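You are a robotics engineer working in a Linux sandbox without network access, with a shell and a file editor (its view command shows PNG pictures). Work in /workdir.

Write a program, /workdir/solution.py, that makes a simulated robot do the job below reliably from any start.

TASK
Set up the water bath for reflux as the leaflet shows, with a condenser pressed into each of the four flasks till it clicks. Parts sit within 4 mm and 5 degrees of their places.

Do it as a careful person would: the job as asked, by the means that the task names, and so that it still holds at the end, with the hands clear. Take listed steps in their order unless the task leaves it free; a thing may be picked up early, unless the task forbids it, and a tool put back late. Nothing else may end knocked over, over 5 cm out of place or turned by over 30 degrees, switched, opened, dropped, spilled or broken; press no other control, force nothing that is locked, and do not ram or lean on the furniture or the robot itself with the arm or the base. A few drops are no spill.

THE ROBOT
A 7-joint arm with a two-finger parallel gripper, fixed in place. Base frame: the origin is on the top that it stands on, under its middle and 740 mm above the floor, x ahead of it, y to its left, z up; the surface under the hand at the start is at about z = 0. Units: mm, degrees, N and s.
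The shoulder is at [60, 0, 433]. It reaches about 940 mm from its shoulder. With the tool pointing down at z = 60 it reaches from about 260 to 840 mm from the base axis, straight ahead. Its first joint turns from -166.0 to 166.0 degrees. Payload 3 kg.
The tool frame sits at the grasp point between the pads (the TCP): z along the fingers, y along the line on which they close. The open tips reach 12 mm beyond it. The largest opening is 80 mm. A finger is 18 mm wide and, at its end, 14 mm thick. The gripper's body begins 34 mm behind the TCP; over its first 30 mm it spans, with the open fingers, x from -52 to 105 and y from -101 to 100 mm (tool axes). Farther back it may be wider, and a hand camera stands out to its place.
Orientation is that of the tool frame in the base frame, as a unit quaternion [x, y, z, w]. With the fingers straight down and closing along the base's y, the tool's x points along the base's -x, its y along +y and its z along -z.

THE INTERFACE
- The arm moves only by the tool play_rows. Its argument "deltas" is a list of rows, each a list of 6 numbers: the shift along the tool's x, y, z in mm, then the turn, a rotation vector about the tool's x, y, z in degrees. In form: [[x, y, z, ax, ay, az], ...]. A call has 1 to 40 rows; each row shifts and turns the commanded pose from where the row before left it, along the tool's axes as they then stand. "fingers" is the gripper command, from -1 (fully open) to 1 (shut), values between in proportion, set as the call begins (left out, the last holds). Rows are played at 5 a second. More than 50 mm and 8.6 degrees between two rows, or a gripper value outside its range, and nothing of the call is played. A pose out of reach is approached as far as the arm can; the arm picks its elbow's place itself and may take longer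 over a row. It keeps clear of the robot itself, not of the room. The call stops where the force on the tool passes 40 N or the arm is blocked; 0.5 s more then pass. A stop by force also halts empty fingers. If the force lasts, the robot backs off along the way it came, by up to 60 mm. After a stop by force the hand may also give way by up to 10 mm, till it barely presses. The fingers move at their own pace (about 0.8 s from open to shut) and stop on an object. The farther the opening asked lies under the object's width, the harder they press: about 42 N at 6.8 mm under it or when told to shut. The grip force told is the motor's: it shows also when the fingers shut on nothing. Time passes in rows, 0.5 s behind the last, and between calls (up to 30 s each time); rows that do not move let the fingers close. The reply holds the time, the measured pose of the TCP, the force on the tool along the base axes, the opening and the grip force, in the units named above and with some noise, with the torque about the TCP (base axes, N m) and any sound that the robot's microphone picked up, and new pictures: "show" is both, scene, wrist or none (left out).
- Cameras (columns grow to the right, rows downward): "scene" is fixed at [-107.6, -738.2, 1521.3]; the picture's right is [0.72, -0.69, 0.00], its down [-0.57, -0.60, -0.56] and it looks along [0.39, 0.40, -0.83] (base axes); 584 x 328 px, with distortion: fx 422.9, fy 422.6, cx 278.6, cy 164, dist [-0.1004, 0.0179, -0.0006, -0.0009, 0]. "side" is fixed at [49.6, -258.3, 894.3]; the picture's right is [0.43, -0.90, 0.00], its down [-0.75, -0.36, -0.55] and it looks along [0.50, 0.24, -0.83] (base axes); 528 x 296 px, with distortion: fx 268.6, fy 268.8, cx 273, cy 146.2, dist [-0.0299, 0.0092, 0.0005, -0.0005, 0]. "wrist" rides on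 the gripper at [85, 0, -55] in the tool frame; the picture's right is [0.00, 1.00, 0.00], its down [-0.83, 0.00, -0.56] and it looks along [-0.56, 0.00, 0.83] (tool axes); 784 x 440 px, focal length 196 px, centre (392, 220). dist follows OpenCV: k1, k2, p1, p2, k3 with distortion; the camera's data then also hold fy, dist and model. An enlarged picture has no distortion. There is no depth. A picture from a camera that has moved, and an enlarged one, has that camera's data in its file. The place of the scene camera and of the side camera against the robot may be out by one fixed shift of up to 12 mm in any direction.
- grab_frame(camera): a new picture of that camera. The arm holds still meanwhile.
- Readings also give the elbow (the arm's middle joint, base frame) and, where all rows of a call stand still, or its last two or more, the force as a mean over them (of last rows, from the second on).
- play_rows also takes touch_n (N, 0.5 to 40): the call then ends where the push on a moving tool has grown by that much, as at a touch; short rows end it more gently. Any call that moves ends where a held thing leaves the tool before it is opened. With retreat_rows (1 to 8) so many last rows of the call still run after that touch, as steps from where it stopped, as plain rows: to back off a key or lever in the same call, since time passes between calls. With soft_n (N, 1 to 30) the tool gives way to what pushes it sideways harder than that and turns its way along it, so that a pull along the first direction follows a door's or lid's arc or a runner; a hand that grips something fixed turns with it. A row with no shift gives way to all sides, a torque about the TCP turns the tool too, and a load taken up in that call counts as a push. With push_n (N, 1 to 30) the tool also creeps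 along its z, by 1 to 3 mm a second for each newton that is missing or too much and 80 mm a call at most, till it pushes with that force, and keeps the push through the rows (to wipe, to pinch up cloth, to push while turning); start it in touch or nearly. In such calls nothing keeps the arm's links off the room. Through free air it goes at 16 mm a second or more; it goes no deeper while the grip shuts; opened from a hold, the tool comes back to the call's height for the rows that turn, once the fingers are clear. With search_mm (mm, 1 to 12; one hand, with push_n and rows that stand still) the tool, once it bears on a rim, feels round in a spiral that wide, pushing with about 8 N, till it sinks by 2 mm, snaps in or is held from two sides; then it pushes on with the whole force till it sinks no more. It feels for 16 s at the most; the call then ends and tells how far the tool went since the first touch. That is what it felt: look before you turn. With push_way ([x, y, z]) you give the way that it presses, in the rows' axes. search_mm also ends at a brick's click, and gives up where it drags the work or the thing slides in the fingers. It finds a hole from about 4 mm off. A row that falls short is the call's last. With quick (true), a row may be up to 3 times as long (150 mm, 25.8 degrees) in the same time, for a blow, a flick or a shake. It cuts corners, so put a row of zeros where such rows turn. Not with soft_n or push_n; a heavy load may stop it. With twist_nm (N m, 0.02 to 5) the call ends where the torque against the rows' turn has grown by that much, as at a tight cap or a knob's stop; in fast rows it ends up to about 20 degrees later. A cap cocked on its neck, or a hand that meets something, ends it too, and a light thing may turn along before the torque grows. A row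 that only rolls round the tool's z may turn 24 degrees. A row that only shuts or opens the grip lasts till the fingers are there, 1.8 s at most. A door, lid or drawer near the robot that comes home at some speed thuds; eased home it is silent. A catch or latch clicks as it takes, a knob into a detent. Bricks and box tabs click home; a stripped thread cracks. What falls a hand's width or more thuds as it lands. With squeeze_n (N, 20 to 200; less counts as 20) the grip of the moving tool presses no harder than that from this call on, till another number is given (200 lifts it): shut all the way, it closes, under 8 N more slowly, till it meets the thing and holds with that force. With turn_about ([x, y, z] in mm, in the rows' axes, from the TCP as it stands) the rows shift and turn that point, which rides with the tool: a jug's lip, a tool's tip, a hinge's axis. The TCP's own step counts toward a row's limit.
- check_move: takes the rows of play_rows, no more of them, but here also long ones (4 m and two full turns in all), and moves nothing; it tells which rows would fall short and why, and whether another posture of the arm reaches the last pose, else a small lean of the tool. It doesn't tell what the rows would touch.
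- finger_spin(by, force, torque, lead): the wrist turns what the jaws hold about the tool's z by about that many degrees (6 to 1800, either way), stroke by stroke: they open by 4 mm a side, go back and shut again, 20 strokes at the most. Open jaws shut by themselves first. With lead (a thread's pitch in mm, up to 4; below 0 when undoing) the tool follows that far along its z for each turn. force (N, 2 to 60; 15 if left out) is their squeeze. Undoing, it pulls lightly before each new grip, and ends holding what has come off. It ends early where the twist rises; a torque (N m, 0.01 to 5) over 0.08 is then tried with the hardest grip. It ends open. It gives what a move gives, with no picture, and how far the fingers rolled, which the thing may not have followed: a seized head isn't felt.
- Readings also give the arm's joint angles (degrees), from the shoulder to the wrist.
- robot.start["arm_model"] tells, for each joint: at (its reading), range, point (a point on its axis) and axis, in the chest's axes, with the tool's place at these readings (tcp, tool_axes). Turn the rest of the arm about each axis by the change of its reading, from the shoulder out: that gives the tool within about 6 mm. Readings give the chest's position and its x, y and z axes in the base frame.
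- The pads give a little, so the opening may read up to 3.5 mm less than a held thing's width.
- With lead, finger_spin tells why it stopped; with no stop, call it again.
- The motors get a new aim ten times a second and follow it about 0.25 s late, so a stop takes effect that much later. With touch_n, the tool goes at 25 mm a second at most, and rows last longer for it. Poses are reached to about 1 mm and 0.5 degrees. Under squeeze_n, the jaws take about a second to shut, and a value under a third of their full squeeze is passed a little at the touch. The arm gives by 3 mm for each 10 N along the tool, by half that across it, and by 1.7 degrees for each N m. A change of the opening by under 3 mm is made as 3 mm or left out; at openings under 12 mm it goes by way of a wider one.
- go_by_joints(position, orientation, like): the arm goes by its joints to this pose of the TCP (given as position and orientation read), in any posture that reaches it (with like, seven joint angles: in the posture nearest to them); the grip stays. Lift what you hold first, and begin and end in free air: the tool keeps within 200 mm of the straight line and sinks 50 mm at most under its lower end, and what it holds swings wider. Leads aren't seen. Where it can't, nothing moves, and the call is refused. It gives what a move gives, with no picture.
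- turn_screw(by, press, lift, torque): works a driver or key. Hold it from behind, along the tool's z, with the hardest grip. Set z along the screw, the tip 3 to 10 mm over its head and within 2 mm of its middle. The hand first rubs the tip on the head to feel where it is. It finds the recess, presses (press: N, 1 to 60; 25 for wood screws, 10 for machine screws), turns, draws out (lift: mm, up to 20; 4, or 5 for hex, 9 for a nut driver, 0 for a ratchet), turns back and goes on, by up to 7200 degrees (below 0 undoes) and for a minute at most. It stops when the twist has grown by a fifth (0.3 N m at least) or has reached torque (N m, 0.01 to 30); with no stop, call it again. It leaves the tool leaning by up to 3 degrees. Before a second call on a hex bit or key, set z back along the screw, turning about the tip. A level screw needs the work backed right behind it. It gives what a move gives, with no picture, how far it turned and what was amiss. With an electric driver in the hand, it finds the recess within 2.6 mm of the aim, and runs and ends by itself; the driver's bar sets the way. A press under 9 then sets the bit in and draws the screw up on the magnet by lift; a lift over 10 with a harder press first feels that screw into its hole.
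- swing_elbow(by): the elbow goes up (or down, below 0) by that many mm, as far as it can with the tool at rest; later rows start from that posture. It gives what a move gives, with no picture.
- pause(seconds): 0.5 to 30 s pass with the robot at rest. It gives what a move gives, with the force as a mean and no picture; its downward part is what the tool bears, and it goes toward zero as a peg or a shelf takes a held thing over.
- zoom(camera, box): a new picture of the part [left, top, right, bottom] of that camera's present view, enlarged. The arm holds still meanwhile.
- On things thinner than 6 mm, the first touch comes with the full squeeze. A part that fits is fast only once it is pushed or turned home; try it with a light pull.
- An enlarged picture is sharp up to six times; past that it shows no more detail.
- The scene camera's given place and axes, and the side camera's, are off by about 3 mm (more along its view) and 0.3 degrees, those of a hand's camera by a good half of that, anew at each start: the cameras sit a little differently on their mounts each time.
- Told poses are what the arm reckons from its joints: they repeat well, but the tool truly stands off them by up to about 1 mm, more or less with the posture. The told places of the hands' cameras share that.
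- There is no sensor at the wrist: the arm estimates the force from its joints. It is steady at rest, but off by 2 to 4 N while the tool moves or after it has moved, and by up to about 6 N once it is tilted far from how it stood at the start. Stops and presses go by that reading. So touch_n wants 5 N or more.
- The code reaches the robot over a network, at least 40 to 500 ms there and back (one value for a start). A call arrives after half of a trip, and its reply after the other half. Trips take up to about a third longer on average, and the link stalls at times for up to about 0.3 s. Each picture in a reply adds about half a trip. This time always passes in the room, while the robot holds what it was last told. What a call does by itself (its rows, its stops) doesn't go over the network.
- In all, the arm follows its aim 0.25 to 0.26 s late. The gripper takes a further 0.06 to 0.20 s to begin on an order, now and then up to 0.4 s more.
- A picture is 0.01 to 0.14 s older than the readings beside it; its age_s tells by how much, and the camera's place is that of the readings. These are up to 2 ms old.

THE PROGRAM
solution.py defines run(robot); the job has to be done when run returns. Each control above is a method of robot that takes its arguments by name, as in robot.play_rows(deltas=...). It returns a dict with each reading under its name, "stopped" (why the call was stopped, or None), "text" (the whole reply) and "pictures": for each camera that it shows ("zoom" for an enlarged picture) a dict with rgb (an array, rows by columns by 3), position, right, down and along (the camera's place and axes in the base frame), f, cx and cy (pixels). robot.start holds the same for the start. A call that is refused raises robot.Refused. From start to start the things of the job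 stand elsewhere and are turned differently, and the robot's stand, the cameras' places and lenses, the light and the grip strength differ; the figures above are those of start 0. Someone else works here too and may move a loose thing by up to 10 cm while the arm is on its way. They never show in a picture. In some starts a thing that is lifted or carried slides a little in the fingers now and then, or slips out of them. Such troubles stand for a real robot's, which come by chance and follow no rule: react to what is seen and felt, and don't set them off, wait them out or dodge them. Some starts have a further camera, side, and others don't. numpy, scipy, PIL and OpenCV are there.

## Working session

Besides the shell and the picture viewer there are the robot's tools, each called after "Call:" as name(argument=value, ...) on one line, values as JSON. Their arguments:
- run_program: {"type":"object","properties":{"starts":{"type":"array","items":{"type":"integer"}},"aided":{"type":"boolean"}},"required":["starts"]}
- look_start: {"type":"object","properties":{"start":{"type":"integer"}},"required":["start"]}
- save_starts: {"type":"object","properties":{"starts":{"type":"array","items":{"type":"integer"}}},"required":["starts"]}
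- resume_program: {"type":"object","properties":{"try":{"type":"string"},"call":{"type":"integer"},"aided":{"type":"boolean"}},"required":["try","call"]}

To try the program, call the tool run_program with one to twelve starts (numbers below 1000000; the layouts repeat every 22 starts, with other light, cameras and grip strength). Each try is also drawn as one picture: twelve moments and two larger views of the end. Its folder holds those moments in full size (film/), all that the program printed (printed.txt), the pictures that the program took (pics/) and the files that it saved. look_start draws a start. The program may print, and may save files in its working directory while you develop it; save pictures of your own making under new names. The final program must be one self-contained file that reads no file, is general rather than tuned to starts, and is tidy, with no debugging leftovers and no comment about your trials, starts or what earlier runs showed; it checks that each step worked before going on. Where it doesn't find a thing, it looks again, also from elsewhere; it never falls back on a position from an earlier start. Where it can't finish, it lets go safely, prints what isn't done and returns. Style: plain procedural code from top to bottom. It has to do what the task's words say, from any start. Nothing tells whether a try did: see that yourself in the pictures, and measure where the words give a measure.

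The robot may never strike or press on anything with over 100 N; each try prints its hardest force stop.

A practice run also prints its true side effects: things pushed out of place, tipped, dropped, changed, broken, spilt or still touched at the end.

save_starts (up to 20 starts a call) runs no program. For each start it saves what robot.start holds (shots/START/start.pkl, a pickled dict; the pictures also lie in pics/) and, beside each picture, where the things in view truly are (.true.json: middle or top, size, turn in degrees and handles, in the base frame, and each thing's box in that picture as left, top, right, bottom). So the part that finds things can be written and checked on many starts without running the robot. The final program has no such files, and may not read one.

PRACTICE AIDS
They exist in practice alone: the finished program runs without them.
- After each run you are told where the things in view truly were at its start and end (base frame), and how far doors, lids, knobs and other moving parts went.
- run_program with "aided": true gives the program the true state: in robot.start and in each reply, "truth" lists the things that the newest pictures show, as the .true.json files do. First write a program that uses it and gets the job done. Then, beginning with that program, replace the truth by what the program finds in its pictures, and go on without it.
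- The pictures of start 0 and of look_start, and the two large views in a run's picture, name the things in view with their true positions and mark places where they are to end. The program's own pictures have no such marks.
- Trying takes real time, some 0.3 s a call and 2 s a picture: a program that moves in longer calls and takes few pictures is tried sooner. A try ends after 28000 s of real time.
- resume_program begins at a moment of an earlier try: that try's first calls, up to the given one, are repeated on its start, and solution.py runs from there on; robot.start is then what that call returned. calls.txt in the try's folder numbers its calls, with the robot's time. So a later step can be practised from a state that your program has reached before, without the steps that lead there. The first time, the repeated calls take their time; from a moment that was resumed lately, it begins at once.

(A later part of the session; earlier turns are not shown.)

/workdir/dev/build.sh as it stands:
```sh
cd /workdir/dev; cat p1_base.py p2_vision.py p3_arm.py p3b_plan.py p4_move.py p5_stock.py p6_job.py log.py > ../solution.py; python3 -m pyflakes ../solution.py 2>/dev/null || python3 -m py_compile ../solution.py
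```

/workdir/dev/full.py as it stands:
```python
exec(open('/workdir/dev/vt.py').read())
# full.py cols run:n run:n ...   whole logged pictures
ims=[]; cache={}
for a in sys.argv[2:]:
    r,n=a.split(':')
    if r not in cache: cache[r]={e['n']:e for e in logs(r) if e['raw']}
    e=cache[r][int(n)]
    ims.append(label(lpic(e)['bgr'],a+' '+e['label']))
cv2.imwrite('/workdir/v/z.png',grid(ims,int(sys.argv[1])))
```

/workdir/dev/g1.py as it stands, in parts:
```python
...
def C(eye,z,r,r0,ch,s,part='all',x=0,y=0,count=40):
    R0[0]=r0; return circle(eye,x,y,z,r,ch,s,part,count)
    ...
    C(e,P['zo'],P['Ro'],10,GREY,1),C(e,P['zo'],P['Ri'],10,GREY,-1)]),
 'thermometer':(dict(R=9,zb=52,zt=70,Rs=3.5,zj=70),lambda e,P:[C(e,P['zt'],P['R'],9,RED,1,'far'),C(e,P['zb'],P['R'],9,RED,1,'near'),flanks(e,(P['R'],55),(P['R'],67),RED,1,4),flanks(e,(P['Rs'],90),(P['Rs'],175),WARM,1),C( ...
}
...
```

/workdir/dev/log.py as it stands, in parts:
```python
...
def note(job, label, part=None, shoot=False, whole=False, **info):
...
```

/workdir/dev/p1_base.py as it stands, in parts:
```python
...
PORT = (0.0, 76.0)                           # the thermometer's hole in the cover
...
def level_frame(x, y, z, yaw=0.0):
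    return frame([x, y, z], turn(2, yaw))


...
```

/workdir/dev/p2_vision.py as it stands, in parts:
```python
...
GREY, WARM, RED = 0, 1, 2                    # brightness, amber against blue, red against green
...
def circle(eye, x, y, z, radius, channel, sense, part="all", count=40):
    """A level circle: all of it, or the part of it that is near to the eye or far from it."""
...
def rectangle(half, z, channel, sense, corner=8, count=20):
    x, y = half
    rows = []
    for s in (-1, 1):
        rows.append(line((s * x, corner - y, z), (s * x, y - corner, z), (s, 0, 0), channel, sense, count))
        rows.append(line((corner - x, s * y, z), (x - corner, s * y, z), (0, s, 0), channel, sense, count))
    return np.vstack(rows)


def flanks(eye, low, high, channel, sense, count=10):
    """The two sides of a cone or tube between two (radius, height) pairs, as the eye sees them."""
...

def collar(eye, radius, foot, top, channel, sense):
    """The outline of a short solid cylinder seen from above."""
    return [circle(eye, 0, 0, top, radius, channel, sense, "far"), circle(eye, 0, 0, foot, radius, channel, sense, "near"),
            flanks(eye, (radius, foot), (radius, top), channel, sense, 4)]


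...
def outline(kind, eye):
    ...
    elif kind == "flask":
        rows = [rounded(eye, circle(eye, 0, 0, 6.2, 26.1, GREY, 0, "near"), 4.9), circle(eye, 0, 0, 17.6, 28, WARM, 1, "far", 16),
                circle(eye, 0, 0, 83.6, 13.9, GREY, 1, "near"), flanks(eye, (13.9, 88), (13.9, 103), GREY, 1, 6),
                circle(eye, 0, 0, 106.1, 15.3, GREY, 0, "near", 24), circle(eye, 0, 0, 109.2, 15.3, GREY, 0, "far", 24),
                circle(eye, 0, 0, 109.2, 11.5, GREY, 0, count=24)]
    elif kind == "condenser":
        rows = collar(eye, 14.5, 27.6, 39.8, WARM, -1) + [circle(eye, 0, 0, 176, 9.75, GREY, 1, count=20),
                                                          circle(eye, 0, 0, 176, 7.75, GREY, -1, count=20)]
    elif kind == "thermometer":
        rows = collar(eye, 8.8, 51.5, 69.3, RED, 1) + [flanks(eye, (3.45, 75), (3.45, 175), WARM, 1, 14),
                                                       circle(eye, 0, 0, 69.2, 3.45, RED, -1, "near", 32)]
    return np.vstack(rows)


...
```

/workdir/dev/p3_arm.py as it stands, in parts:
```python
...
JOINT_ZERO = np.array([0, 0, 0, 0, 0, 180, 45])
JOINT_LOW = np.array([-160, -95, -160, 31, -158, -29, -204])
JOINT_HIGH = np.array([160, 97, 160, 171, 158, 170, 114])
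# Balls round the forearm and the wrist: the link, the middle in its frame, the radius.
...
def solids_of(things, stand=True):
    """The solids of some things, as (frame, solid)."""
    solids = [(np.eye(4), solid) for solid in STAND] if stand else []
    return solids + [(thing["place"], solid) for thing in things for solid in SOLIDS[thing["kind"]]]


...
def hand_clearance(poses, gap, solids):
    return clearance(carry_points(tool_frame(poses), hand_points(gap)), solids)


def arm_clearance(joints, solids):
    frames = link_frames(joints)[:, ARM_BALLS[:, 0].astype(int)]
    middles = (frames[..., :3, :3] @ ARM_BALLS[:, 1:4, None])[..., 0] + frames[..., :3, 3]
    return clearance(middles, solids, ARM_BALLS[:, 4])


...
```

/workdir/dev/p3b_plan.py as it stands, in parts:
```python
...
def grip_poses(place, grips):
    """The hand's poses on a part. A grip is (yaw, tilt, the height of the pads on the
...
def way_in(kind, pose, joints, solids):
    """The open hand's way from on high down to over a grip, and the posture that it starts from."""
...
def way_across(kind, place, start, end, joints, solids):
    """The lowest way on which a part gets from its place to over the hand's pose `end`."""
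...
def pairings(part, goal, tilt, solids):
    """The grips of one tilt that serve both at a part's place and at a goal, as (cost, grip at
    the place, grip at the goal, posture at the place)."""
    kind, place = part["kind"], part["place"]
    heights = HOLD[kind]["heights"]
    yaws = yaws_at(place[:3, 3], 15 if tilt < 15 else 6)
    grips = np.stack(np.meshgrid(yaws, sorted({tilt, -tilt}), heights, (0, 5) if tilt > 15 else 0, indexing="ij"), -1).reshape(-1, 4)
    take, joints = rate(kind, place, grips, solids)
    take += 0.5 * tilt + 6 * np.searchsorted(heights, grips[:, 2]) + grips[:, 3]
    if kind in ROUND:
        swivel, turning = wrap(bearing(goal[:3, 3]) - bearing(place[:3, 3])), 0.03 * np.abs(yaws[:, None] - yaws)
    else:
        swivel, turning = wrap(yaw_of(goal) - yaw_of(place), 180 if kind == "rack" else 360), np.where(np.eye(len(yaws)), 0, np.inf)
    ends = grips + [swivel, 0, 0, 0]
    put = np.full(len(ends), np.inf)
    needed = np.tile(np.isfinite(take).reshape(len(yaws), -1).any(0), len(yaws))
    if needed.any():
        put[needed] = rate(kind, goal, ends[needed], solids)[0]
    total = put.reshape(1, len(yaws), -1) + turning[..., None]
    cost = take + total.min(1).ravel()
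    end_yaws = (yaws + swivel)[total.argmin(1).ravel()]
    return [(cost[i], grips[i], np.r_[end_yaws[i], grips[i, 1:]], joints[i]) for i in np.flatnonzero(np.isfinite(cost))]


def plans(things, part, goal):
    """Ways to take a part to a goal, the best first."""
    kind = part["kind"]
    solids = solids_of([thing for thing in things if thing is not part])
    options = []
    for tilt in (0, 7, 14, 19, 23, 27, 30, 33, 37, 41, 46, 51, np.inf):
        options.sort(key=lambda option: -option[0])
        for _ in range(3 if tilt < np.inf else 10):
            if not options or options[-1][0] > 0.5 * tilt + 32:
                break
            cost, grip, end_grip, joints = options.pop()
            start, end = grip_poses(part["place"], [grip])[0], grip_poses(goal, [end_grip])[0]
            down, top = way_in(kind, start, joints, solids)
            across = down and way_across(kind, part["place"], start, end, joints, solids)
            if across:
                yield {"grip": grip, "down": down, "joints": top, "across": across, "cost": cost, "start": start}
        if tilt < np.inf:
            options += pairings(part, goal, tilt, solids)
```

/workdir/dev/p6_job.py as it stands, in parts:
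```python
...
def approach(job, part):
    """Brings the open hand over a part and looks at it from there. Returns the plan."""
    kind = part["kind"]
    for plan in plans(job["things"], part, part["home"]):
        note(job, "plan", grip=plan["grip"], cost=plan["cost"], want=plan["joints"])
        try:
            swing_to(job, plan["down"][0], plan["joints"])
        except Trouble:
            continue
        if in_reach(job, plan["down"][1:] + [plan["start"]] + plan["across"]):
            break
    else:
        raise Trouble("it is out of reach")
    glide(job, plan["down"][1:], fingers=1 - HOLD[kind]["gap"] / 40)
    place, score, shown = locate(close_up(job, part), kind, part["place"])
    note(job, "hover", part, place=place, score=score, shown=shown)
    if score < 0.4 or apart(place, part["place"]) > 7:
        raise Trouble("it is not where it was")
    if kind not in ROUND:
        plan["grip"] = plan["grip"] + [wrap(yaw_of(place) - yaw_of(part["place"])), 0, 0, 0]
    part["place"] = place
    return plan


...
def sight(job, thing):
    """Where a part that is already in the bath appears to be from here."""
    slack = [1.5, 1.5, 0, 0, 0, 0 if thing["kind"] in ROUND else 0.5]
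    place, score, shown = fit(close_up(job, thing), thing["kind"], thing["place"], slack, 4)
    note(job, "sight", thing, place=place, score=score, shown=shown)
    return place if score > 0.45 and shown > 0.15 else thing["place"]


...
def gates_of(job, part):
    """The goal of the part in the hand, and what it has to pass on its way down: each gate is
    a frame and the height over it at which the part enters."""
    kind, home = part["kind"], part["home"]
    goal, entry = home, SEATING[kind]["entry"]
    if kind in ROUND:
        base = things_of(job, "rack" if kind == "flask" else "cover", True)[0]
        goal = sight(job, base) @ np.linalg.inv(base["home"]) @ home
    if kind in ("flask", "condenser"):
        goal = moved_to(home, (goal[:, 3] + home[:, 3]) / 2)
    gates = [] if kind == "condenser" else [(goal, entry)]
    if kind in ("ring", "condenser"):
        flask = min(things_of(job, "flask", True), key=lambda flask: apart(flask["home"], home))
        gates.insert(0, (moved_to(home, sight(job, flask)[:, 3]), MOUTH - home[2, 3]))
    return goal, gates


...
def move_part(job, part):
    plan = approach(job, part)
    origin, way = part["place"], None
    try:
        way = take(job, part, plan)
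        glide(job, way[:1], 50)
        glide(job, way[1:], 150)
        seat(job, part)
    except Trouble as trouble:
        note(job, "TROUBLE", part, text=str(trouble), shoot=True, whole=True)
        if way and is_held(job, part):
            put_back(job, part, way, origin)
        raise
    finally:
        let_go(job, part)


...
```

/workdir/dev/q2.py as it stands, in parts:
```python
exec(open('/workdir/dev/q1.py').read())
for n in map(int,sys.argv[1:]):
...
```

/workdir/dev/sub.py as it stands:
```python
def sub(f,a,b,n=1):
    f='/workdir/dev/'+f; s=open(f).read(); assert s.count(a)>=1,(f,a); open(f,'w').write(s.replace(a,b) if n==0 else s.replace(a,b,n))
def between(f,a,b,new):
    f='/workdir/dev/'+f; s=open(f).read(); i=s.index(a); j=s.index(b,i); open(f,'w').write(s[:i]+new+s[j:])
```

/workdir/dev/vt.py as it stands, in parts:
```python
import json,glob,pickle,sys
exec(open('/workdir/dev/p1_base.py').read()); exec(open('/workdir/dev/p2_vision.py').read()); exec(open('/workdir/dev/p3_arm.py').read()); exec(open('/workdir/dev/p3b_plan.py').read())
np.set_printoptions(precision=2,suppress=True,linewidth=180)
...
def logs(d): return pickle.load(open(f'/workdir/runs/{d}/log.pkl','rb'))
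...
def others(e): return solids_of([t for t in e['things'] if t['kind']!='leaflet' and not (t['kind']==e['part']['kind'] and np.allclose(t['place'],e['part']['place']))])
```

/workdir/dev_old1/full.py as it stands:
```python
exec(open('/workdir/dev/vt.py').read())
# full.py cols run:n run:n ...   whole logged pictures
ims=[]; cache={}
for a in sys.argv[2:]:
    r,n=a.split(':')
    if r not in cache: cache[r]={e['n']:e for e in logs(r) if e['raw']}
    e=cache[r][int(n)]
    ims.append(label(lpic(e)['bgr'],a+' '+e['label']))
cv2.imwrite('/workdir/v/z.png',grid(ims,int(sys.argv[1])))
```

```bash
cd /workdir; python3 - <<'E'
s=open('dev/g1.py').read()
s=s.replace("C(e,P['zj'],P['Rs'],3.5,RED,-1,'near',count=24)]),","C(e,P['zj'],P['Rs'],3.5,RED,-1,'near',count=24),C(e,P['zo'],P['Ro'],2,WARM,1,'far',count=32)]),").replace("Rs=3.5,zj=70)","Rs=3.5,zj=70,zo=181,Ro=2)")
open('dev/g1.py','w').write(s)
E
export OMP_NUM_THREADS=1 OPENBLAS_NUM_THREADS=1; python3 dev/g1.py thermometer '!dz'; rm -f v/z.png; python3 dev/full.py 1 015_start22:304 015_start35:328; python3 dev/g7.py sight cover,flask,rack '015_*' | cut -c1-140; cat dev/q1.py
```

```text
thermometer 21 {'R': 8.83, 'zb': 51.47, 'zt': 69.13, 'Rs': 3.46, 'zj': 69.1, 'zo': 178.8, 'Ro': 2.65, 'dz': 0.0}
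hover 5 agree by group [0.75, 1.0, 1.0, 0.97, 1.0, 1.0, 1.0]
   shift in tool-yaw frame [0.01 0.07 0.08] sd [0.07 0.04 0.  ]
hand 5 agree by group [0.73, 1.0, 1.0, 1.0, 1.0, 1.0, 0.4]
   shift in tool-yaw frame [-0.52 -0.33 -0.3 ] sd [0.47 0.52 0.  ]
entry 2 agree by group [0.76, 1.0, 1.0, 1.0, 1.0, 1.0]
   shift in tool-yaw frame [-0.46 -0.27 -0.31] sd [0.08 0.23 0.  ]
after 9 agree by group [0.74, 0.08, 0.64, 0.96, 1.0, 1.0, 1.0]
   shift in tool-yaw frame [-0.1  -0.03  0.09] sd [0.75 0.48 0.  ]
cover 33 xy,z,lean,score  median [1.14 0.   0.   0.68] max [3.95 0.   0.   0.93] min score 0.14
   015_start22:305 err[3.6, 0.2, 0.0] prior[1.4, 0.0, 0.0] lean 0.0 (prior 0.0 true 0) score 0.51 shown 0.37 tilt 14
   015_start35:329 err[1.0, 2.9, 0.0] prior[-0.9, -1.0, 0.0] lean 0.0 (prior 0.0 true 0) score 0.39 shown 0.36 tilt -46
   015_start35:336 err[1.0, 2.7, 0.0] prior[-0.9, -1.0, 0.0] lean 0.0 (prior 0.0 true 0) score 0.34 shown 0.41 tilt -43
   015_start35:344 err[1.1, -3.8, 0.0] prior[-0.9, -1.0, 0.0] lean 0.0 (prior 0.0 true 0) score 0.29 shown 0.37 tilt -39
   015_start35:352 err[0.9, 0.7, 0.0] prior[-0.9, -1.0, 0.0] lean 0.0 (prior 0.0 true 0) score 0.28 shown 0.53 tilt -26
   015_start35:376 err[-0.6, 0.2, 0.0] prior[-0.9, -1.0, 0.0] lean 0.0 (prior 0.0 true 0) score 0.50 shown 0.43 tilt 0
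   015_start35:410 err[-0.3, -0.3, 0.0] prior[-0.9, -1.0, 0.0] lean 0.0 (prior 0.0 true 0) score 0.14 shown 0.73 tilt 0
   015_start35:477 err[-0.6, 0.4, 0.0] prior[-0.9, -1.0, 0.0] lean 0.0 (prior 0.0 true 0) score 0.39 shown 0.43 tilt -14
flask 22 xy,z,lean,score  median [1.08 0.   0.   0.87] max [3.63 0.   0.   0.94] min score 0.65
   015_start35:377 err[0.2, -3.6, 0.0] prior[0.0, -2.6, 0.0] lean 0.0 (prior 0.0 true 0) score 0.65 shown 0.49 tilt 0
rack 16 xy,z,lean,score  median [1.21 0.   0.   0.89] max [3.38 0.   0.   0.98] min score 0.68
   015_start40:146 err[0.6, 3.3, 0.0] prior[-0.1, 0.7, 0.0] lean 0.0 (prior 0.0 true 0) score 0.91 shown 0.31 tilt 41
__name__='x'
exec(open('/workdir/dev/c1.py').read())
exec(open('/workdir/dev/p3_arm.py').read()); exec(open('/workdir/dev/p3b_plan.py').read())
BATH={1:(304,417,45),18:(304,417,45),4:(510,-119,0),20:(510,-119,0),14:(510,-19,0),15:(510,131,0),11:(170,-540,90),13:(170,-540,90),17:(290,-474,135)}
def world(n):
    T=truth(n); b=BATH.get(n,(510,81,0)); bath=level_frame(b[0],b[1],0,b[2])
    th=[{'kind':'bath','place':bath},{'kind':'leaflet','place':bath}]
    for k,q,yw in T:
        if k=='holder': continue
        th.append({'kind':k,'place':level_frame(q[0],q[1],{'condenser':36,'thermometer':10}.get(k,0),yw),'set':False})
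        if k=='thermometer': th.append({'kind':'holder','place':level_frame(q[0],q[1],0,yw+180)@level_frame(-100,0,0)})
    return bath,th
for n in map(int,sys.argv[1:]) if 'q1' in sys.argv[0] else ():
    bath,th=world(n); out=f'{n}:'
    seats=sorted(SEATS,key=lambda s:-radius_of((bath@level_frame(*s,0))[:3,3]))
    for kind,goals in (('rack',[(0,0,26)]),('flask',[(*s,29) for s in seats]),('cover',[(0,0,98)]),('ring',[(*s,102) for s in seats]),('thermometer',[(*PORT,55)]),('condenser',[(*s,113) for s in seats])):
        for g in goals:
            c=[t for t in th if t['kind']==kind and not t['set']]
            if not c: continue
            part=min(c,key=lambda t:abs(radius_of(t['place'][:3,3])-520)); goal=bath@level_frame(*g)
            t=time.time(); p=next(plans(th,part,goal),None); t=time.time()-t
            if p is None: out+=f' {kind[:2]}:NONE({t:.0f}s)'
            elif abs(p['grip'][1])>0 or t>4 or len(p['across'])>4: out+=f" {kind[:2]}:c{p['cost']:.0f} y{p['grip'][0]-bearing(p['start']):.0f} t{p['grip'][1]:.0f} h{p['grip'][2]:.0f}/{p['grip'][3]:.0f} z{p['across'][-2][2]:.0f}{'A' if len(p['across'])>4 else ''}{'D' if len(p['down'])>2 else ''}({t:.0f}s)"
            else: out+=' '+kind[:2]
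            part['place']=goal; part['set']=True
    print(out,flush=True)
```

View /workdir/v/z.png

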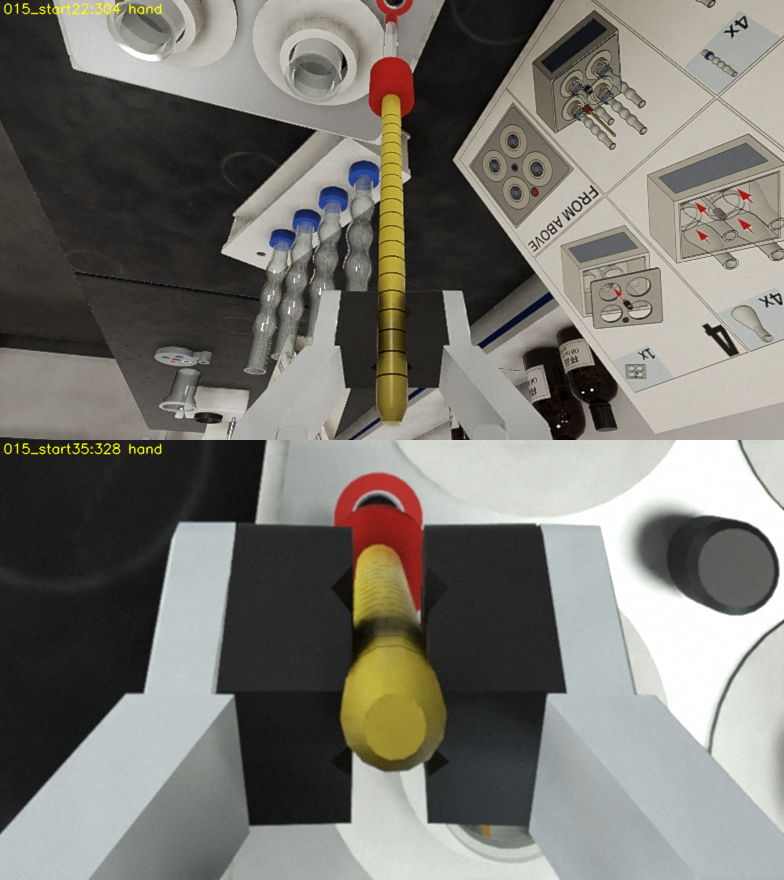

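```bash
cd /workdir; python3 - <<'E'
exec(open('/workdir/dev/sub.py').read())
f='p2_vision.py'
between(f,'''    elif kind == "thermometer":
        rows = collar''','    return np.vstack(rows)\n\n\n# ---------------------------------------------------------------- fitting','''    elif kind == "thermometer":
        rows = collar(eye, 8.8, 51.5, 69.2, RED, 1, 16) + [flanks(eye, (3.45, 75), (3.45, 172), WARM, 1, 14),
                                                           circle(eye, 0, 0, 69.2, 3.45, RED, -1, "near", 32),
                                                           circle(eye, 0, 0, 180.3, 1.9, WARM, 1, "far", 32)]
''')
sub(f,'''def collar(eye, radius, foot, top, channel, sense):''','''def collar(eye, radius, foot, top, channel, sense, count=40):''')
sub(f,'''    return [circle(eye, 0, 0, top, radius, channel, sense, "far"), circle(eye, 0, 0, foot, radius, channel, sense, "near"),
            flanks(eye, (radius, foot), (radius, top), channel, sense, 4)]''','''    return [circle(eye, 0, 0, top, radius, channel, sense, "far"), flanks(eye, (radius, foot), (radius, top), channel, sense, 4),
            circle(eye, 0, 0, foot, radius, channel, sense, "near", count)]''')
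E
export OMP_NUM_THREADS=1 OPENBLAS_NUM_THREADS=1; python3 dev/g7.py hand thermometer '01[345]_*' all | cut -c1-150;  python3 dev/g7.py after thermometer '01[345]_*'
cat > dev/q3.py <<'E'
exec(open('/workdir/dev/vt.py').read())
import time
e=[e for e in logs('015_start33') if e['label']=='stock'][-1]
th=e['things']; part=[t for t in th if t['kind']=='thermometer'][0]; goal=th[0]['place']@level_frame(*PORT,57)
print(part['place'][:3,3],goal[:3,3],[ (t['kind'],t['place'][:3,3].round().tolist()) for t in th if t['kind'] in('holder','condenser')])
solids=solids_of([t for t in th if t is not part])
for tilt in (0,14,23,30,37,41,46,51,56,62):
    o=sorted(pairings(part,goal,tilt,solids),key=lambda o:o[0])
    print(tilt,len(o))
    for c,g,eg,j in o[:4]:
        s,en=grip_poses(part['place'],[g])[0],grip_poses(goal,[eg])[0]
        d,top=way_in('thermometer',s,j,solids)
        a=way_across('thermometer',part['place'],s,en,j,solids)
        print('    ',round(c),g,eg[0].round(),j.round(),'in',d is not None,'across',a is not None)
E
python3 dev/q3.py
```

```text
thermometer 13 xy,z,lean,score  median [1.74 2.01 0.93 0.94] max [4.01 6.62 4.37 0.94] min score 0.72
   013_start5:272 err[-0.6, -1.2, -0.7] prior[-0.6, -1.2, -0.3] lean 0.2 (prior 0.3 true 0) score 0.93 shown 0.85 tilt 7
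   014_start40:277 err[1.6, 1.4, -2.6] prior[0.3, 0.7, -0.2] lean 0.5 (prior 0.5 true 0) score 0.94 shown 0.89 tilt 19
   015_start22:304 err[1.7, 0.2, -0.9] prior[1.6, 0.5, -0.5] lean 0.2 (prior 0.2 true 0) score 0.94 shown 0.92 tilt 14
   015_start22:325 err[3.7, 1.4, 1.9] prior[5.6, 1.5, 5.2] lean 2.1 (prior 2.1 true 0) score 0.94 shown 0.84 tilt 0
   015_start22:346 err[-3.2, -1.7, -6.0] prior[2.0, 0.0, 5.8] lean 4.4 (prior 4.4 true 0) score 0.94 shown 0.85 tilt 0
   015_start22:367 err[-2.1, -0.3, -4.2] prior[2.3, 1.2, 5.1] lean 2.5 (prior 2.5 true 0) score 0.94 shown 0.88 tilt 0
   015_start22:388 err[-1.8, 0.7, -3.6] prior[2.4, 1.4, 5.1] lean 2.2 (prior 2.2 true 0) score 0.94 shown 0.89 tilt 0
   015_start22:409 err[-0.0, 0.2, -2.0] prior[5.7, 0.0, 8.9] lean 1.3 (prior 1.3 true 0) score 0.94 shown 0.88 tilt 0
   015_start35:328 err[-0.6, 0.2, -0.0] prior[-0.1, -0.2, -0.0] lean 0.3 (prior 0.3 true 0) score 0.80 shown 0.25 tilt -46
   015_start35:335 err[-0.7, -0.1, -0.2] prior[-0.5, 3.0, 0.2] lean 2.9 (prior 0.2 true 3) score 0.85 shown 0.21 tilt -43
   015_start35:343 err[-1.2, -0.9, -6.6] prior[-2.3, 6.3, -6.8] lean 6.1 (prior 0.5 true 7) score 0.72 shown 0.25 tilt -39
   015_start35:351 err[-0.6, -2.0, -5.2] prior[-2.9, 23.4, -10.1] lean 18.9 (prior 0.3 true 20) score 0.78 shown 0.23 tilt -26
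   015_start40:295 err[1.0, 0.7, -1.5] prior[0.4, 0.8, 0.8] lean 0.3 (prior 0.3 true 0) score 0.94 shown 0.89 tilt 19
thermometer 10 xy,z,lean,score  median [1.28 0.5  0.   0.83] max [1.82 4.08 1.   0.85] min score 0.77
   015_start35:361 err[-0.6, 0.2, 4.1] prior[-1.0, -1.1, -0.5] lean 0.6 (prior 0.0 true 0) score 0.77 shown 1.00 tilt -46
[  59.75 -191.98   10.  ] [  94.41 -540.52   57.  ] [('holder', [61.0, -292.0, 0.0]), ('condenser', [62.0, -397.0, 36.0]), ('condenser', [61.0, -347.0, 36.0]), ('condenser', [61.0, -297.0, 36.0]), ('condenser', [60.0, -247.0, 36.0])]
0 0
14 3
     76 [ 59.93 -14.   169.     0.  ] 94.0 [-147.  -10.   56.  171. -158.   -2.    9.] in False across False
     77 [ 59.93 -14.   176.     0.  ] 94.0 [-141.  -11.   51.  171. -158.   -4.    9.] in False across False
     82 [ 59.93 -14.   162.     0.  ] 94.0 [-154.   -8.   64.  171. -157.   -0.    8.] in False across False
23 43
     68 [ 74.93  23.   169.     0.  ] 79.0 [ -31.  -67.  -96.  171.  -71.   77. -122.] in True across True
     72 [ 68.93  23.   169.     0.  ] 73.0 [ -34.  -74.  -98.  171.  -74.   82. -117.] in False across True
     74 [ 74.93  23.   176.     0.  ] 79.0 [ -32.  -71.  -95.  171.  -72.   82. -121.] in True across True
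     77 [104.93  23.   162.     0.  ] 97.0 [ -20.  -54.  -93.  171.  -70.   72. -144.] in True across True
30 15
     79 [ 74.93  30.   176.     0.  ] 91.0 [ -28.  -29.  -82.  171.  -35.   53. -145.] in False across True
     79 [104.93  30.   169.     0.  ] 97.0 [ -22.  -18.  -74.  171.  -33.   50. -166.] in True across True
     84 [104.93  30.   176.     0.  ] 97.0 [ -25.  -20.  -72.  171.  -35.   53. -165.] in True across True
     87 [ 74.93  30.   176.     5.  ] 91.0 [-147.  -14.   59.  171.   25.   49. -188.] in True across True
37 2
     130 [104.93  37.   176.     0.  ] 97.0 [ -86.   -4.    0.  168.   -8.   53. -184.] in True across True
     140 [ 74.93  37.   176.     0.  ] 91.0 [ -95.   -4.   -0.  168.    8.   53. -176.] in True across True
41 4
     165 [-15.07 -41.   169.     5.  ] -83.0 [  9. -24. -85. 171. -64.  68.   2.] in True across True
     171 [-195.07   41.    169.      5.  ] -125.0 [-126.  -73.  111.  171.   64.   68.   95.] in False across False
     171 [-15.07 -41.   176.     5.  ] -83.0 [  7. -30. -83. 171. -66.  73.   3.] in True across True
     177 [-195.07   41.    176.      5.  ] -119.0 [-123.  -79.  110.  171.   66.   73.   93.] in False across False
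46 6
     112 [-165.07  -46.    169.      5.  ] -89.0 [-111.   -1.   -4.  171.   43.   53.   10.] in False across False
     112 [-15.07 -46.   169.     5.  ] -83.0 [-69.  -1.   4. 171. -43.  53. -10.] in False across False
     112 [ 14.93  46.   169.     5.  ] 91.0 [-111.   -1.   -4.  171.   43.   53. -170.] in False across False
     118 [-15.07 -46.   176.     5.  ] -83.0 [-13.  -5. -53. 171. -46.  57.  -8.] in True across True
51 6
     103 [-15.07 -51.   176.     5.  ] -83.0 [-74.   1.  13. 169. -41.  59.  -9.] in True across True
     104 [-165.07  -51.    176.      5.  ] -89.0 [-106.    1.  -13.  169.   41.   59.    9.] in True across True
     104 [ 14.93  51.   176.     5.  ] 91.0 [-106.    1.  -13.  169.   41.   59. -171.] in True across True
     127 [-195.07   51.    176.      5.  ] -131.0 [-135.  -55.  108.  169.   36.   56.  114.] in True across True
56 6
     95 [-15.07 -56.   176.     5.  ] -83.0 [-73.   5.  13. 166. -41.  64.  -6.] in True across True
     96 [-165.07  -56.    176.      5.  ] -89.0 [-107.    5.  -13.  166.   41.   64.    6.] in True across True
     96 [ 14.93  56.   176.     5.  ] 91.0 [-107.    5.  -13.  166.   41.   64. -174.] in True across True
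     107 [ 14.93  56.   176.     0.  ] 91.0 [-106.    4.  -14.  167.   42.   63. -174.] in True across True
62 4
     112 [-15.07 -62.   176.     5.  ] -83.0 [-71.  10.  14. 163. -41.  69.  -4.] in True across True
     133 [-195.07   62.    176.      5.  ] -137.0 [ 44.  65. -65. 163.  36.  66. 114.] in True across True
     135 [-15.07 -62.   176.     0.  ] -83.0 [-72.   9.  14. 163. -42.  69.  -4.] in True across True
     156 [-195.07   62.    176.      0.  ] -137.0 [ 44.  65. -64. 164.  36.  65. 114.] in True across True
```

```bash
cd /workdir; tail -22 runs/015_start33/log.txt | cut -c1-200; tail -5 runs/015_start33/calls.txt; grep -A1 "stock" runs/015_start35/log.txt | grep "^31[0-9]" | cut -c1-200
```

```text
276  506s plan grip=[75.0, 23.0, 176.0, 0.0] cost=73.72 want=[-28.0, -89.0, -56.0, 161.0, -36.0, 110.0, -113.0]
276  506s TROUBLE text=it is out of reach
279  523s stock ho1 ra0 co0 fl0 ri0
279  523s plan grip=[75.0, 23.0, 169.0, 0.0] cost=67.76 want=[-28.0, -88.0, -54.0, 160.0, -33.0, 110.0, -114.0]
279  523s plan grip=[75.0, 23.0, 176.0, 0.0] cost=73.72 want=[-28.0, -89.0, -56.0, 161.0, -36.0, 110.0, -113.0]
279  523s TROUBLE text=it is out of reach
282  540s stock ho1 ra0 co0 fl0 ri0
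282  540s plan grip=[75.0, 23.0, 169.0, 0.0] cost=67.76 want=[-28.0, -88.0, -54.0, 160.0, -33.0, 110.0, -114.0]
282  540s plan grip=[75.0, 23.0, 176.0, 0.0] cost=73.72 want=[-28.0, -89.0, -56.0, 161.0, -36.0, 110.0, -113.0]
282  540s TROUBLE text=it is out of reach
285  558s stock ho1 ra0 co0 fl0 ri0
285  558s plan grip=[75.0, 23.0, 169.0, 0.0] cost=67.76 want=[-28.0, -88.0, -54.0, 160.0, -33.0, 110.0, -114.0]
285  558s plan grip=[75.0, 23.0, 176.0, 0.0] cost=73.72 want=[-28.0, -89.0, -56.0, 161.0, -36.0, 110.0, -113.0]
285  558s TROUBLE text=it is out of reach
288  576s stock ho1 ra0 co0 fl0 ri0
288  576s plan grip=[75.0, 23.0, 169.0, 0.0] cost=67.76 want=[-28.0, -88.0, -54.0, 160.0, -33.0, 110.0, -114.0]
288  576s plan grip=[75.0, 23.0, 176.0, 0.0] cost=73.72 want=[-28.0, -89.0, -56.0, 161.0, -36.0, 110.0, -113.0]
288  576s TROUBLE text=it is out of reach
291  593s stock ho1 ra0 co0 fl0 ri0
291  593s plan grip=[75.0, 23.0, 169.0, 0.0] cost=67.76 want=[-28.0, -88.0, -54.0, 160.0, -33.0, 110.0, -114.0]
291  593s plan grip=[75.0, 23.0, 176.0, 0.0] cost=73.72 want=[-28.0, -89.0, -56.0, 161.0, -36.0, 110.0, -113.0]
291  593s TROUBLE text=it is out of reach
287 575.5 s pause
288 575.7 s zoom
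289 592.0 s go_by_joints
290 593.2 s pause
291 593.4 s zoom
318  617s stock ho1 ra0 co0 fl0 ri0
318  617s plan grip=[-13.0, -46.0, 162.0, 0.0] cost=53.22 want=[-48.0, -42.0, 1.0, 163.0, -24.0, 98.0, -29.0]
```

```bash
cd /workdir; python3 - <<'E'
exec(open('/workdir/dev/sub.py').read())
sub('p3_arm.py','''JOINT_LOW = np.array([-160, -95, -160, 31, -158, -29, -204])
JOINT_HIGH = np.array([160, 97, 160, 171, 158, 170, 114])''','''JOINT_LOW = np.array([-160, -62, -80, 31, -110, -29, -204])        # the ranges that are used
JOINT_HIGH = np.array([160, 97, 80, 171, 110, 170, 114])''')
sub('p3b_plan.py','''take += 0.5 * tilt + 6''','''take += 0.5 * tilt + 0.3 * (grips[:, 1] < -15) * tilt + 6''')
sub('p3b_plan.py','''41, 46, 51, np.inf):''','''41, 46, 51, 56, np.inf):''')
sub('p3b_plan.py','''range(3 if tilt < np.inf else 10)''','''range(3 if tilt < np.inf else 25)''')
sub('p6_job.py','''    return place if score > 0.45 and shown > 0.15 else thing["place"]''','''    return place if score > 0.6 and shown > 0.2 else thing["place"]''')
sub('p6_job.py','''        goal = sight(job, base) @ np.linalg.inv(base["home"]) @ home''','''        goal = (sight(job, base) if kind in ("flask", "ring") else base["place"]) @ np.linalg.inv(base["home"]) @ home''')
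sub('p6_job.py','''        except Trouble:
            continue
        if in_reach''','''        except Trouble as trouble:
            note(job, "refused", text=str(trouble))
            continue
        if in_reach''')
s=open('/workdir/dev/q1.py').read()
s=s.replace("(*s,29)","(*s,30)").replace("(0,0,98)","(0,0,99)").replace("(*s,102)","(*s,103.5)").replace("(*PORT,55)","(*PORT,57)").replace("(*s,113)","(*s,114)")
s=s.replace("""({t:.0f}s)"
            else""","""q{p['joints'][[1,2,4]].round().astype(int).tolist()}({t:.0f}s)"
            else""")
open('/workdir/dev/q1.py','w').write(s)
E
export OMP_NUM_THREADS=1 OPENBLAS_NUM_THREADS=1; (python3 dev/q1.py 0 1 2 3 4 5 6 7 8 9 10 > /tmp/a.txt &); python3 dev/q1.py 11 12 13 14 15 16 17 18 19 20 21 > /tmp/b.txt; sleep 15; cat /tmp/a.txt /tmp/b.txt | sed 's/, /,/g'
```

```text
0: ra:c23 y0 t-7 h62/0 z195ADq[-42,0,0](2s) fl fl fl:c34 y9 t19 h93/5 z266q[52,2,1](1s) fl:c46 y27 t27 h93/5 z266q[52,11,6](2s) co:c36 y15 t-14 h26/0 z199ADq[-41,20,8](2s) ri ri ri ri th:c31 y0 t14 h162/0 z397q[54,0,0](1s) co co co co:c9 y45 t0 h158/0 z473Aq[59,0,0](1s)
1: ra:c14 y150 t0 h62/0 z195Aq[-40,0,0](1s) fl fl fl:c42 y3 t23 h93/5 z266q[53,1,1](1s) fl:c41 y3 t30 h93/5 z286q[50,2,1](2s) co:c34 y180 t14 h26/0 z199ADq[-39,10,5](4s) ri ri ri ri th:c18 y-15 t7 h162/0 z397ADq[49,-1,-1](1s) co co co co
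2: ra:c14 y-90 t0 h62/0 z195ADq[-36,0,0](1s) fl fl fl:c46 y-3 t27 h93/5 z266q[51,-1,-1](1s) fl:c46 y3 t27 h93/5 z266q[52,1,1](1s) co:c35 y15 t-14 h26/0 z199ADq[-43,-44,-28](2s) ri ri ri ri th:c37 y-15 t19 h169/0 z404ADq[50,-4,-3](1s) co co co co:c12 y45 t0 h158/0 z433ADq[55,0,0](1s)
3: ra:c24 y-15 t-7 h62/0 z195ADq[-41,-21,-12](1s) fl fl fl:c26 y15 t14 h93/0 z266q[53,3,2](1s) fl:c39 y3 t27 h93/5 z266q[50,1,1](2s) co:c39 y15 t-14 h26/0 z199ADq[-43,-45,-29](2s) ri ri ri ri th:c64 y3 t30 h176/0 z411q[59,1,1](4s) co co co:c9 y-15 t0 h158/0 z473Aq[58,0,0](0s) co:c20 y30 t14 h158/0 z473Aq[61,5,3](1s)
4: ra:c27 y-30 t-7 h62/0 z195ADq[-42,-17,-8](6s) fl fl fl:c51 y27 t30 h97/0 z270q[51,13,7](3s) fl:c54 y9 t41 h93/5 z265q[49,9,3](3s) co:c21 y150 t0 h26/0 z199ADq[-36,0,0](1s) ri ri:c48 y120 t14 h21/0 z247q[11,9,11](8s) ri ri:c44 y180 t-7 h21/0 z247q[48,0,0](3s) th:c27 y-15 t14 h162/0 z397ADq[49,-3,-2](1s) co co co co:c9 y150 t0 h158/0 z473Aq[59,0,0](1s)
5: ra:c23 y0 t-7 h62/0 z195ADq[-42,0,0](2s) fl fl fl:c29 y180 t-14 h93/0 z266q[55,0,0](1s) fl:c37 y3 t23 h93/0 z266q[52,1,1](2s) co:c41 y189 t23 h26/0 z199ADq[-40,29,11](4s) ri:c41 y105 t7 h19/0 z245q[-7,8,9](2s) ri ri ri th:c19 y0 t7 h162/0 z397q[57,0,0](1s) co co co co:c9 y45 t0 h158/0 z473Aq[46,0,0](1s)
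6: ra:c17 y90 t0 h62/0 z195ADq[-36,0,0](1s) fl fl fl:c48 y21 t33 h93/0 z266q[50,12,6](3s) fl:c46 y3 t33 h93/5 z306q[50,2,1](2s) co:c35 y183 t19 h26/0 z199ADq[-39,0,-1](5s) ri ri ri ri th co co co co
7: ra:c25 y150 t7 h62/0 z195ADq[-42,45,32](2s) fl fl fl:c24 y15 t14 h93/0 z266q[54,3,2](1s) fl:c39 y9 t27 h93/0 z266q[51,4,2](2s) co:c36 y195 t14 h26/0 z199ADq[-42,19,8](2s) ri ri ri ri th:c28 y15 t14 h162/0 z397ADq[51,3,2](1s) co co co co:c9 y45 t0 h158/0 z473ADq[48,0,0](1s)
8: ra:c23 y150 t7 h62/0 z195ADq[-43,38,28](2s) fl fl fl:c31 y-3 t19 h93/0 z266q[53,-1,0](2s) fl:c45 y3 t30 h93/5 z306q[50,2,1](2s) co:c40 y3 t-19 h26/0 z199ADq[-38,1,0](3s) ri:c48 y105 t14 h21/0 z247q[-3,13,16](8s) ri ri ri th:c12 y15 t0 h162/0 z397ADq[50,0,0](0s) co co co co
9: ra:c22 y0 t-7 h62/0 z195ADq[-41,0,0](2s) fl fl fl:c39 y3 t19 h93/5 z266q[54,1,0](1s) fl:c49 y3 t33 h93/5 z326q[50,2,1](2s) co:c41 y15 t-14 h26/0 z199ADq[-45,-43,-28](3s) ri ri ri:c49 y105 t14 h21/0 z247q[-38,49,40](9s) ri th:c50 y3 t27 h176/0 z411q[56,1,1](3s) co co co:c9 y-15 t0 h158/0 z473Aq[50,0,0](1s) co:c15 y0 t7 h158/0 z473ADq[51,0,0](1s)
10: ra:c15 y-90 t0 h62/0 z195ADq[-38,0,0](1s) fl fl fl:c48 y3 t30 h93/0 z426q[52,28,-27](3s) fl:c45 y3 t33 h93/5 z306q[49,2,1](2s) co:c39 y15 t-14 h26/0 z199ADq[-43,29,14](3s) ri ri ri:c44 y105 t7 h19/0 z245q[-21,10,12](5s) ri th:c98 y-15 t33 h176/5 z411q[59,-8,-4](3s) co co co:c9 y0 t0 h158/0 z473ADq[48,0,0](1s) co:c20 y0 t14 h158/0 z473Aq[62,0,0](1s)
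11: ra:c23 y180 t-14 h62/0 z195q[50,0,0](1s) fl fl fl:c30 y-75 t-7 h93/0 z226ADq[-42,7,12](1s) fl:c36 y177 t27 h93/0 z221q[-40,0,1](4s) co:c36 y-15 t19 h26/0 z199q[46,-4,-2](2s) ri ri:c50 y-105 t7 h19/0 z245q[7,-34,-3](9s) ri ri:c57 y-99 t19 h21/0 z247q[31,-41,1](13s) th:c88 y165 t30 h176/5 z411q[-52,36,21](4s) co co co:c26 y0 t-7 h158/0 z350q[-40,0,0](0s) co:c36 y177 t19 h158/0 z350q[-41,0,1](1s)
12: ra:c28 y-45 t-7 h62/0 z195ADq[-42,-9,-1](2s) fl fl fl:c42 y3 t19 h93/5 z266q[52,1,0](1s) fl:c40 y-3 t23 h93/5 z266q[52,-1,-1](1s) co:c38 y15 t-14 h26/0 z199ADq[-45,-44,-29](3s) ri:c55 y99 t19 h21/0 z247q[-2,51,22](12s) ri ri ri th:c24 y0 t14 h162/0 z397q[57,0,0](1s) co co co co:c9 y45 t0 h158/0 z473Aq[58,0,0](1s)
13: ra:c21 y180 t-14 h62/0 z195q[49,0,0](1s) fl fl fl:c22 y-105 t0 h93/0 z226ADq[-40,-15,-11](1s) fl:c40 y183 t30 h93/0 z221ADq[-38,0,-1](5s) co:c33 y-9 t19 h26/0 z199q[45,-3,-1](2s) ri ri ri ri th:c66 y62 t-51 h162/0 z396q[-38,11,-22](5s) co co co:c33 y-15 t-7 h158/0 z350q[-53,36,29](0s) co:c42 y183 t19 h158/0 z350Dq[-42,-43,-23](1s)
14: ra:c28 y-15 t-14 h62/0 z195ADq[-41,-20,-8](19s) fl fl fl:c46 y15 t27 h93/5 z266q[50,7,3](2s) fl:c58 y-3 t41 h93/5 z265q[49,-3,-1](4s) co:c37 y45 t-14 h26/0 z199ADq[-39,-50,-35](3s) ri ri ri:c52 y60 t14 h21/0 z294ADq[-18,68,36](11s) ri th:c49 y-15 t23 h176/0 z411Aq[62,-5,-3](3s) co co co:c9 y0 t0 h158/0 z473Aq[46,0,0](1s) co:c15 y150 t-7 h158/0 z473ADq[49,-3,-2](1s)
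15: ra:c23 y15 t-7 h62/0 z195ADq[-39,-4,-4](2s) fl fl fl:c31 y0 t14 h93/0 z266q[56,0,0](1s) fl:c43 y3 t27 h93/5 z266q[51,1,1](2s) co:c41 y15 t-14 h26/0 z199ADq[-45,-45,-29](3s) ri ri ri ri th:c86 y-9 t30 h176/5 z411q[62,-4,-2](3s) co co co:c13 y-30 t0 h158/0 z473ADq[49,0,0](1s) co:c22 y0 t14 h158/0 z473ADq[51,0,0](1s)
16: ra:c22 y0 t-7 h62/0 z195ADq[-41,0,0](2s) fl fl fl:c43 y3 t23 h93/5 z266q[52,1,1](2s) fl:c41 y3 t23 h93/5 z266q[52,1,1](1s) co:c42 y183 t23 h26/0 z199ADq[-40,32,14](5s) ri ri ri ri th:c17 y0 t7 h162/0 z397ADq[48,0,0](1s) co co co co:c9 y45 t0 h158/0 z473Aq[46,0,0](1s)
17: ra:c25 y180 t-14 h62/0 z195q[51,0,0](1s) fl fl:c21 y-30 t0 h93/0 z226ADq[-38,0,0](1s) fl:c32 y177 t19 h93/0 z226ADq[-39,0,1](2s) fl:c41 y165 t23 h93/0 z226ADq[-38,-1,4](11s) co ri:c43 y-90 t7 h19/0 z245q[3,-36,-7](3s) ri ri ri:c41 y0 t-7 h21/0 z247Dq[-41,0,0](2s) th co co co co
18: ra:c17 y150 t0 h62/0 z195ADq[-38,0,0](1s) fl fl fl:c44 y15 t27 h93/5 z266q[50,7,3](2s) fl:c50 y3 t41 h93/5 z265q[49,3,1](3s) co:c32 y180 t14 h26/0 z199ADq[-38,8,4](4s) ri ri ri ri th:c38 y-3 t19 h169/0 z404ADq[51,-1,-1](1s) co co co co:c12 y30 t7 h158/0 z473Aq[60,2,1](1s)
19: ra:c24 y150 t7 h62/0 z195ADq[-45,40,30](2s) fl fl fl fl:c39 y-3 t23 h93/5 z266q[52,-1,-1](2s) co:c35 y15 t-14 h26/0 z199ADq[-45,-45,-29](3s) ri ri ri ri th:c26 y0 t14 h162/0 z397q[54,0,0](1s) co co co co:c9 y45 t0 h158/0 z453Aq[53,0,0](1s)
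20: ra:c39 y-45 t-19 h62/0 z195ADq[-48,-30,-7](9s) fl fl fl:c45 y27 t33 h93/0 z266q[51,15,7](3s) fl:c46 y-3 t27 h93/5 z286q[52,-1,-1](2s) co:c28 y-30 t-7 h26/0 z199ADq[-42,44,31](2s) ri ri ri ri th:c41 y-15 t19 h169/0 z404ADq[51,-4,-2](1s) co co co co:c17 y-30 t0 h158/0 z473ADq[50,0,0](1s)
21: ra:c25 y150 t7 h62/0 z195ADq[-42,45,31](1s) fl fl fl:c31 y3 t19 h93/0 z266q[53,1,0](1s) fl:c42 y-3 t19 h93/5 z266q[54,-1,0](1s) co:c35 y15 t-14 h26/0 z199ADq[-44,-44,-28](2s) ri ri ri ri th:c24 y0 t7 h162/0 z337ADq[53,0,0](1s) co co co co:c9 y45 t0 h158/0 z453Aq[52,0,0](0s)
```

```bash
cd /workdir; sed -n 84,92p runs/015_start22/log.txt | cut -c1-200;  sed -n 100,105p runs/015_start22/log.txt | cut -c1-200; cat > /tmp/a.py <<'E'
exec(open('/workdir/dev/vt.py').read())
L=logs('015_start22')
e=[e for e in L if e['n']==236][0]
print(e['reply']['text'][:600]); print(e['pose'])
sol=others(e)
for t in e['things']:
    if t['kind'] in('bath','cover','ring'): print(t['kind'],t['place'][:3,3],hand_clearance(e['pose'][None],62,solids_of([t],False)),arm_clearance(e['joints'][None],solids_of([t],False)))
E
python3 /tmp/a.py; grep -n "^23[2-7] " runs/015_start22/calls.txt; rm -f v/z.png; python3 dev/full.py 1 015_start22:236
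```

```text
229  361s stock ho1 ra0 co0 fl0 ri2
229  361s plan grip=[93.0, 0.0, 19.0, 0.0] cost=38.18 want=[-12.0, -24.0, 0.0, 148.0, 0.0, 56.0, -105.0]
233  368s hover ring true[451, -82, 12] tilt0 err[1.4, -0.1, -0.5] lean 0.0 moved[-0.3, 0.1, 0.0] score=0.94 shown=1.0
236  372s TROUBLE ring true[451, -82, 12] tilt0 err[1.4, -0.1, -0.5] gap 62.2 F[0.0, -0.0, -0.0] lag[0.0, 0.0, 0.0] text=TOUCH
238  375s TROUBLE text=TOUCH
242  381s stock ho1 ra0 co0 fl0 ri2
242  381s plan grip=[172.0, 0.0, 19.0, 0.0] cost=31.13 want=[-8.0, 40.0, -0.0, 65.0, 0.0, 76.0, -180.0]
246  389s hover ring true[798, -98, 12] tilt0 err[1.8, 0.5, -0.5] lean 0.0 moved[0.4, 0.5, 0.0] score=1.0 shown=1.0
249  394s grip ring true[798, -98, 12] tilt0 err[2.0, 0.8, -0.5] lean 0.0 gap 42.2 F[-2.0, 0.0, 0.0] lag[0.1, 0.0, -0.6]
268  419s stock ho1 ra0 co0 fl0 ri1
268  419s plan grip=[93.0, 0.0, 19.0, 0.0] cost=39.02 want=[-12.0, -24.0, 0.0, 148.0, 0.0, 56.0, -105.0]
272  427s hover ring true[451, -82, 12] tilt0 err[1.6, -0.1, -0.5] lean 0.0 moved[0.0, -0.1, 0.0] score=0.95 shown=1.0
275  432s grip ring true[451, -82, 12] tilt0 err[1.0, -0.1, -0.6] lean 0.1 gap 42.8 F[0.0, 1.0, -1.0] lag[0.0, -0.0, -0.6]
278  436s hand ring true[467, 36, 235] tilt0 err[1.5, -0.5, -0.7] lean 0.3 moved[1.0, 0.1, -0.4] score=0.77 shown=0.77
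279  436s sight cover true[509, 80, 117] tilt0 err[1.3, 0.8, 0.0] yawerr 0.1 lean 0.0 moved[-0.1, 0.8, 0.0] score=0.73 shown=0.51
time: 372.4
position: [452.6, -82.5, 21.5]
orientation: [0.728, -0.686, 0.001, 0.0]
contact_force: [0.3, -0.1, -0.1]
moment: [-0.01, -0.11, 0.13]
finger_gap: 62.2
gripper_force: 0.1
joint angles: [-11.6, 40.7, -0.2, 145.0, -0.4, -5.9, -104.8]
elbow: [323.2, -55.0, 619.0]
joints allow a turn about the tool's z of: [290.0, -160.0]
chest position: [-0.2, 0.1, 433.2]
chest axes: [[1.0, 0.0, 0.0], [0.0, 1.0, 0.0], [0.0, 0.0, 1.0]]
stopped in row 8: the force on the tool changed by as much as was asked; the commanded pose now lies on the row's line, as far along as the tool got
[452.6  -82.5   21.5   93.4   -0.08]
bath [511.24  80.06   0.  ] [5.47] [29.83]
cover [510.4   80.01  99.  ] [9.57] [30.6]
ring [452.44 -82.06   0.  ] [1.49] [40.]
ring [554.7   36.32 103.5 ] [40.] [40.]
ring [554.71 125.13 103.5 ] [40.] [40.]
ring [799.15 -97.67   0.  ] [40.] [40.]
232:232 368.4 s play_rows
233:233 368.5 s zoom
234:234 370.0 s play_rows
235:235 372.4 s play_rows
236:236 372.5 s grab_frame
237:237 373.3 s play_rows
```

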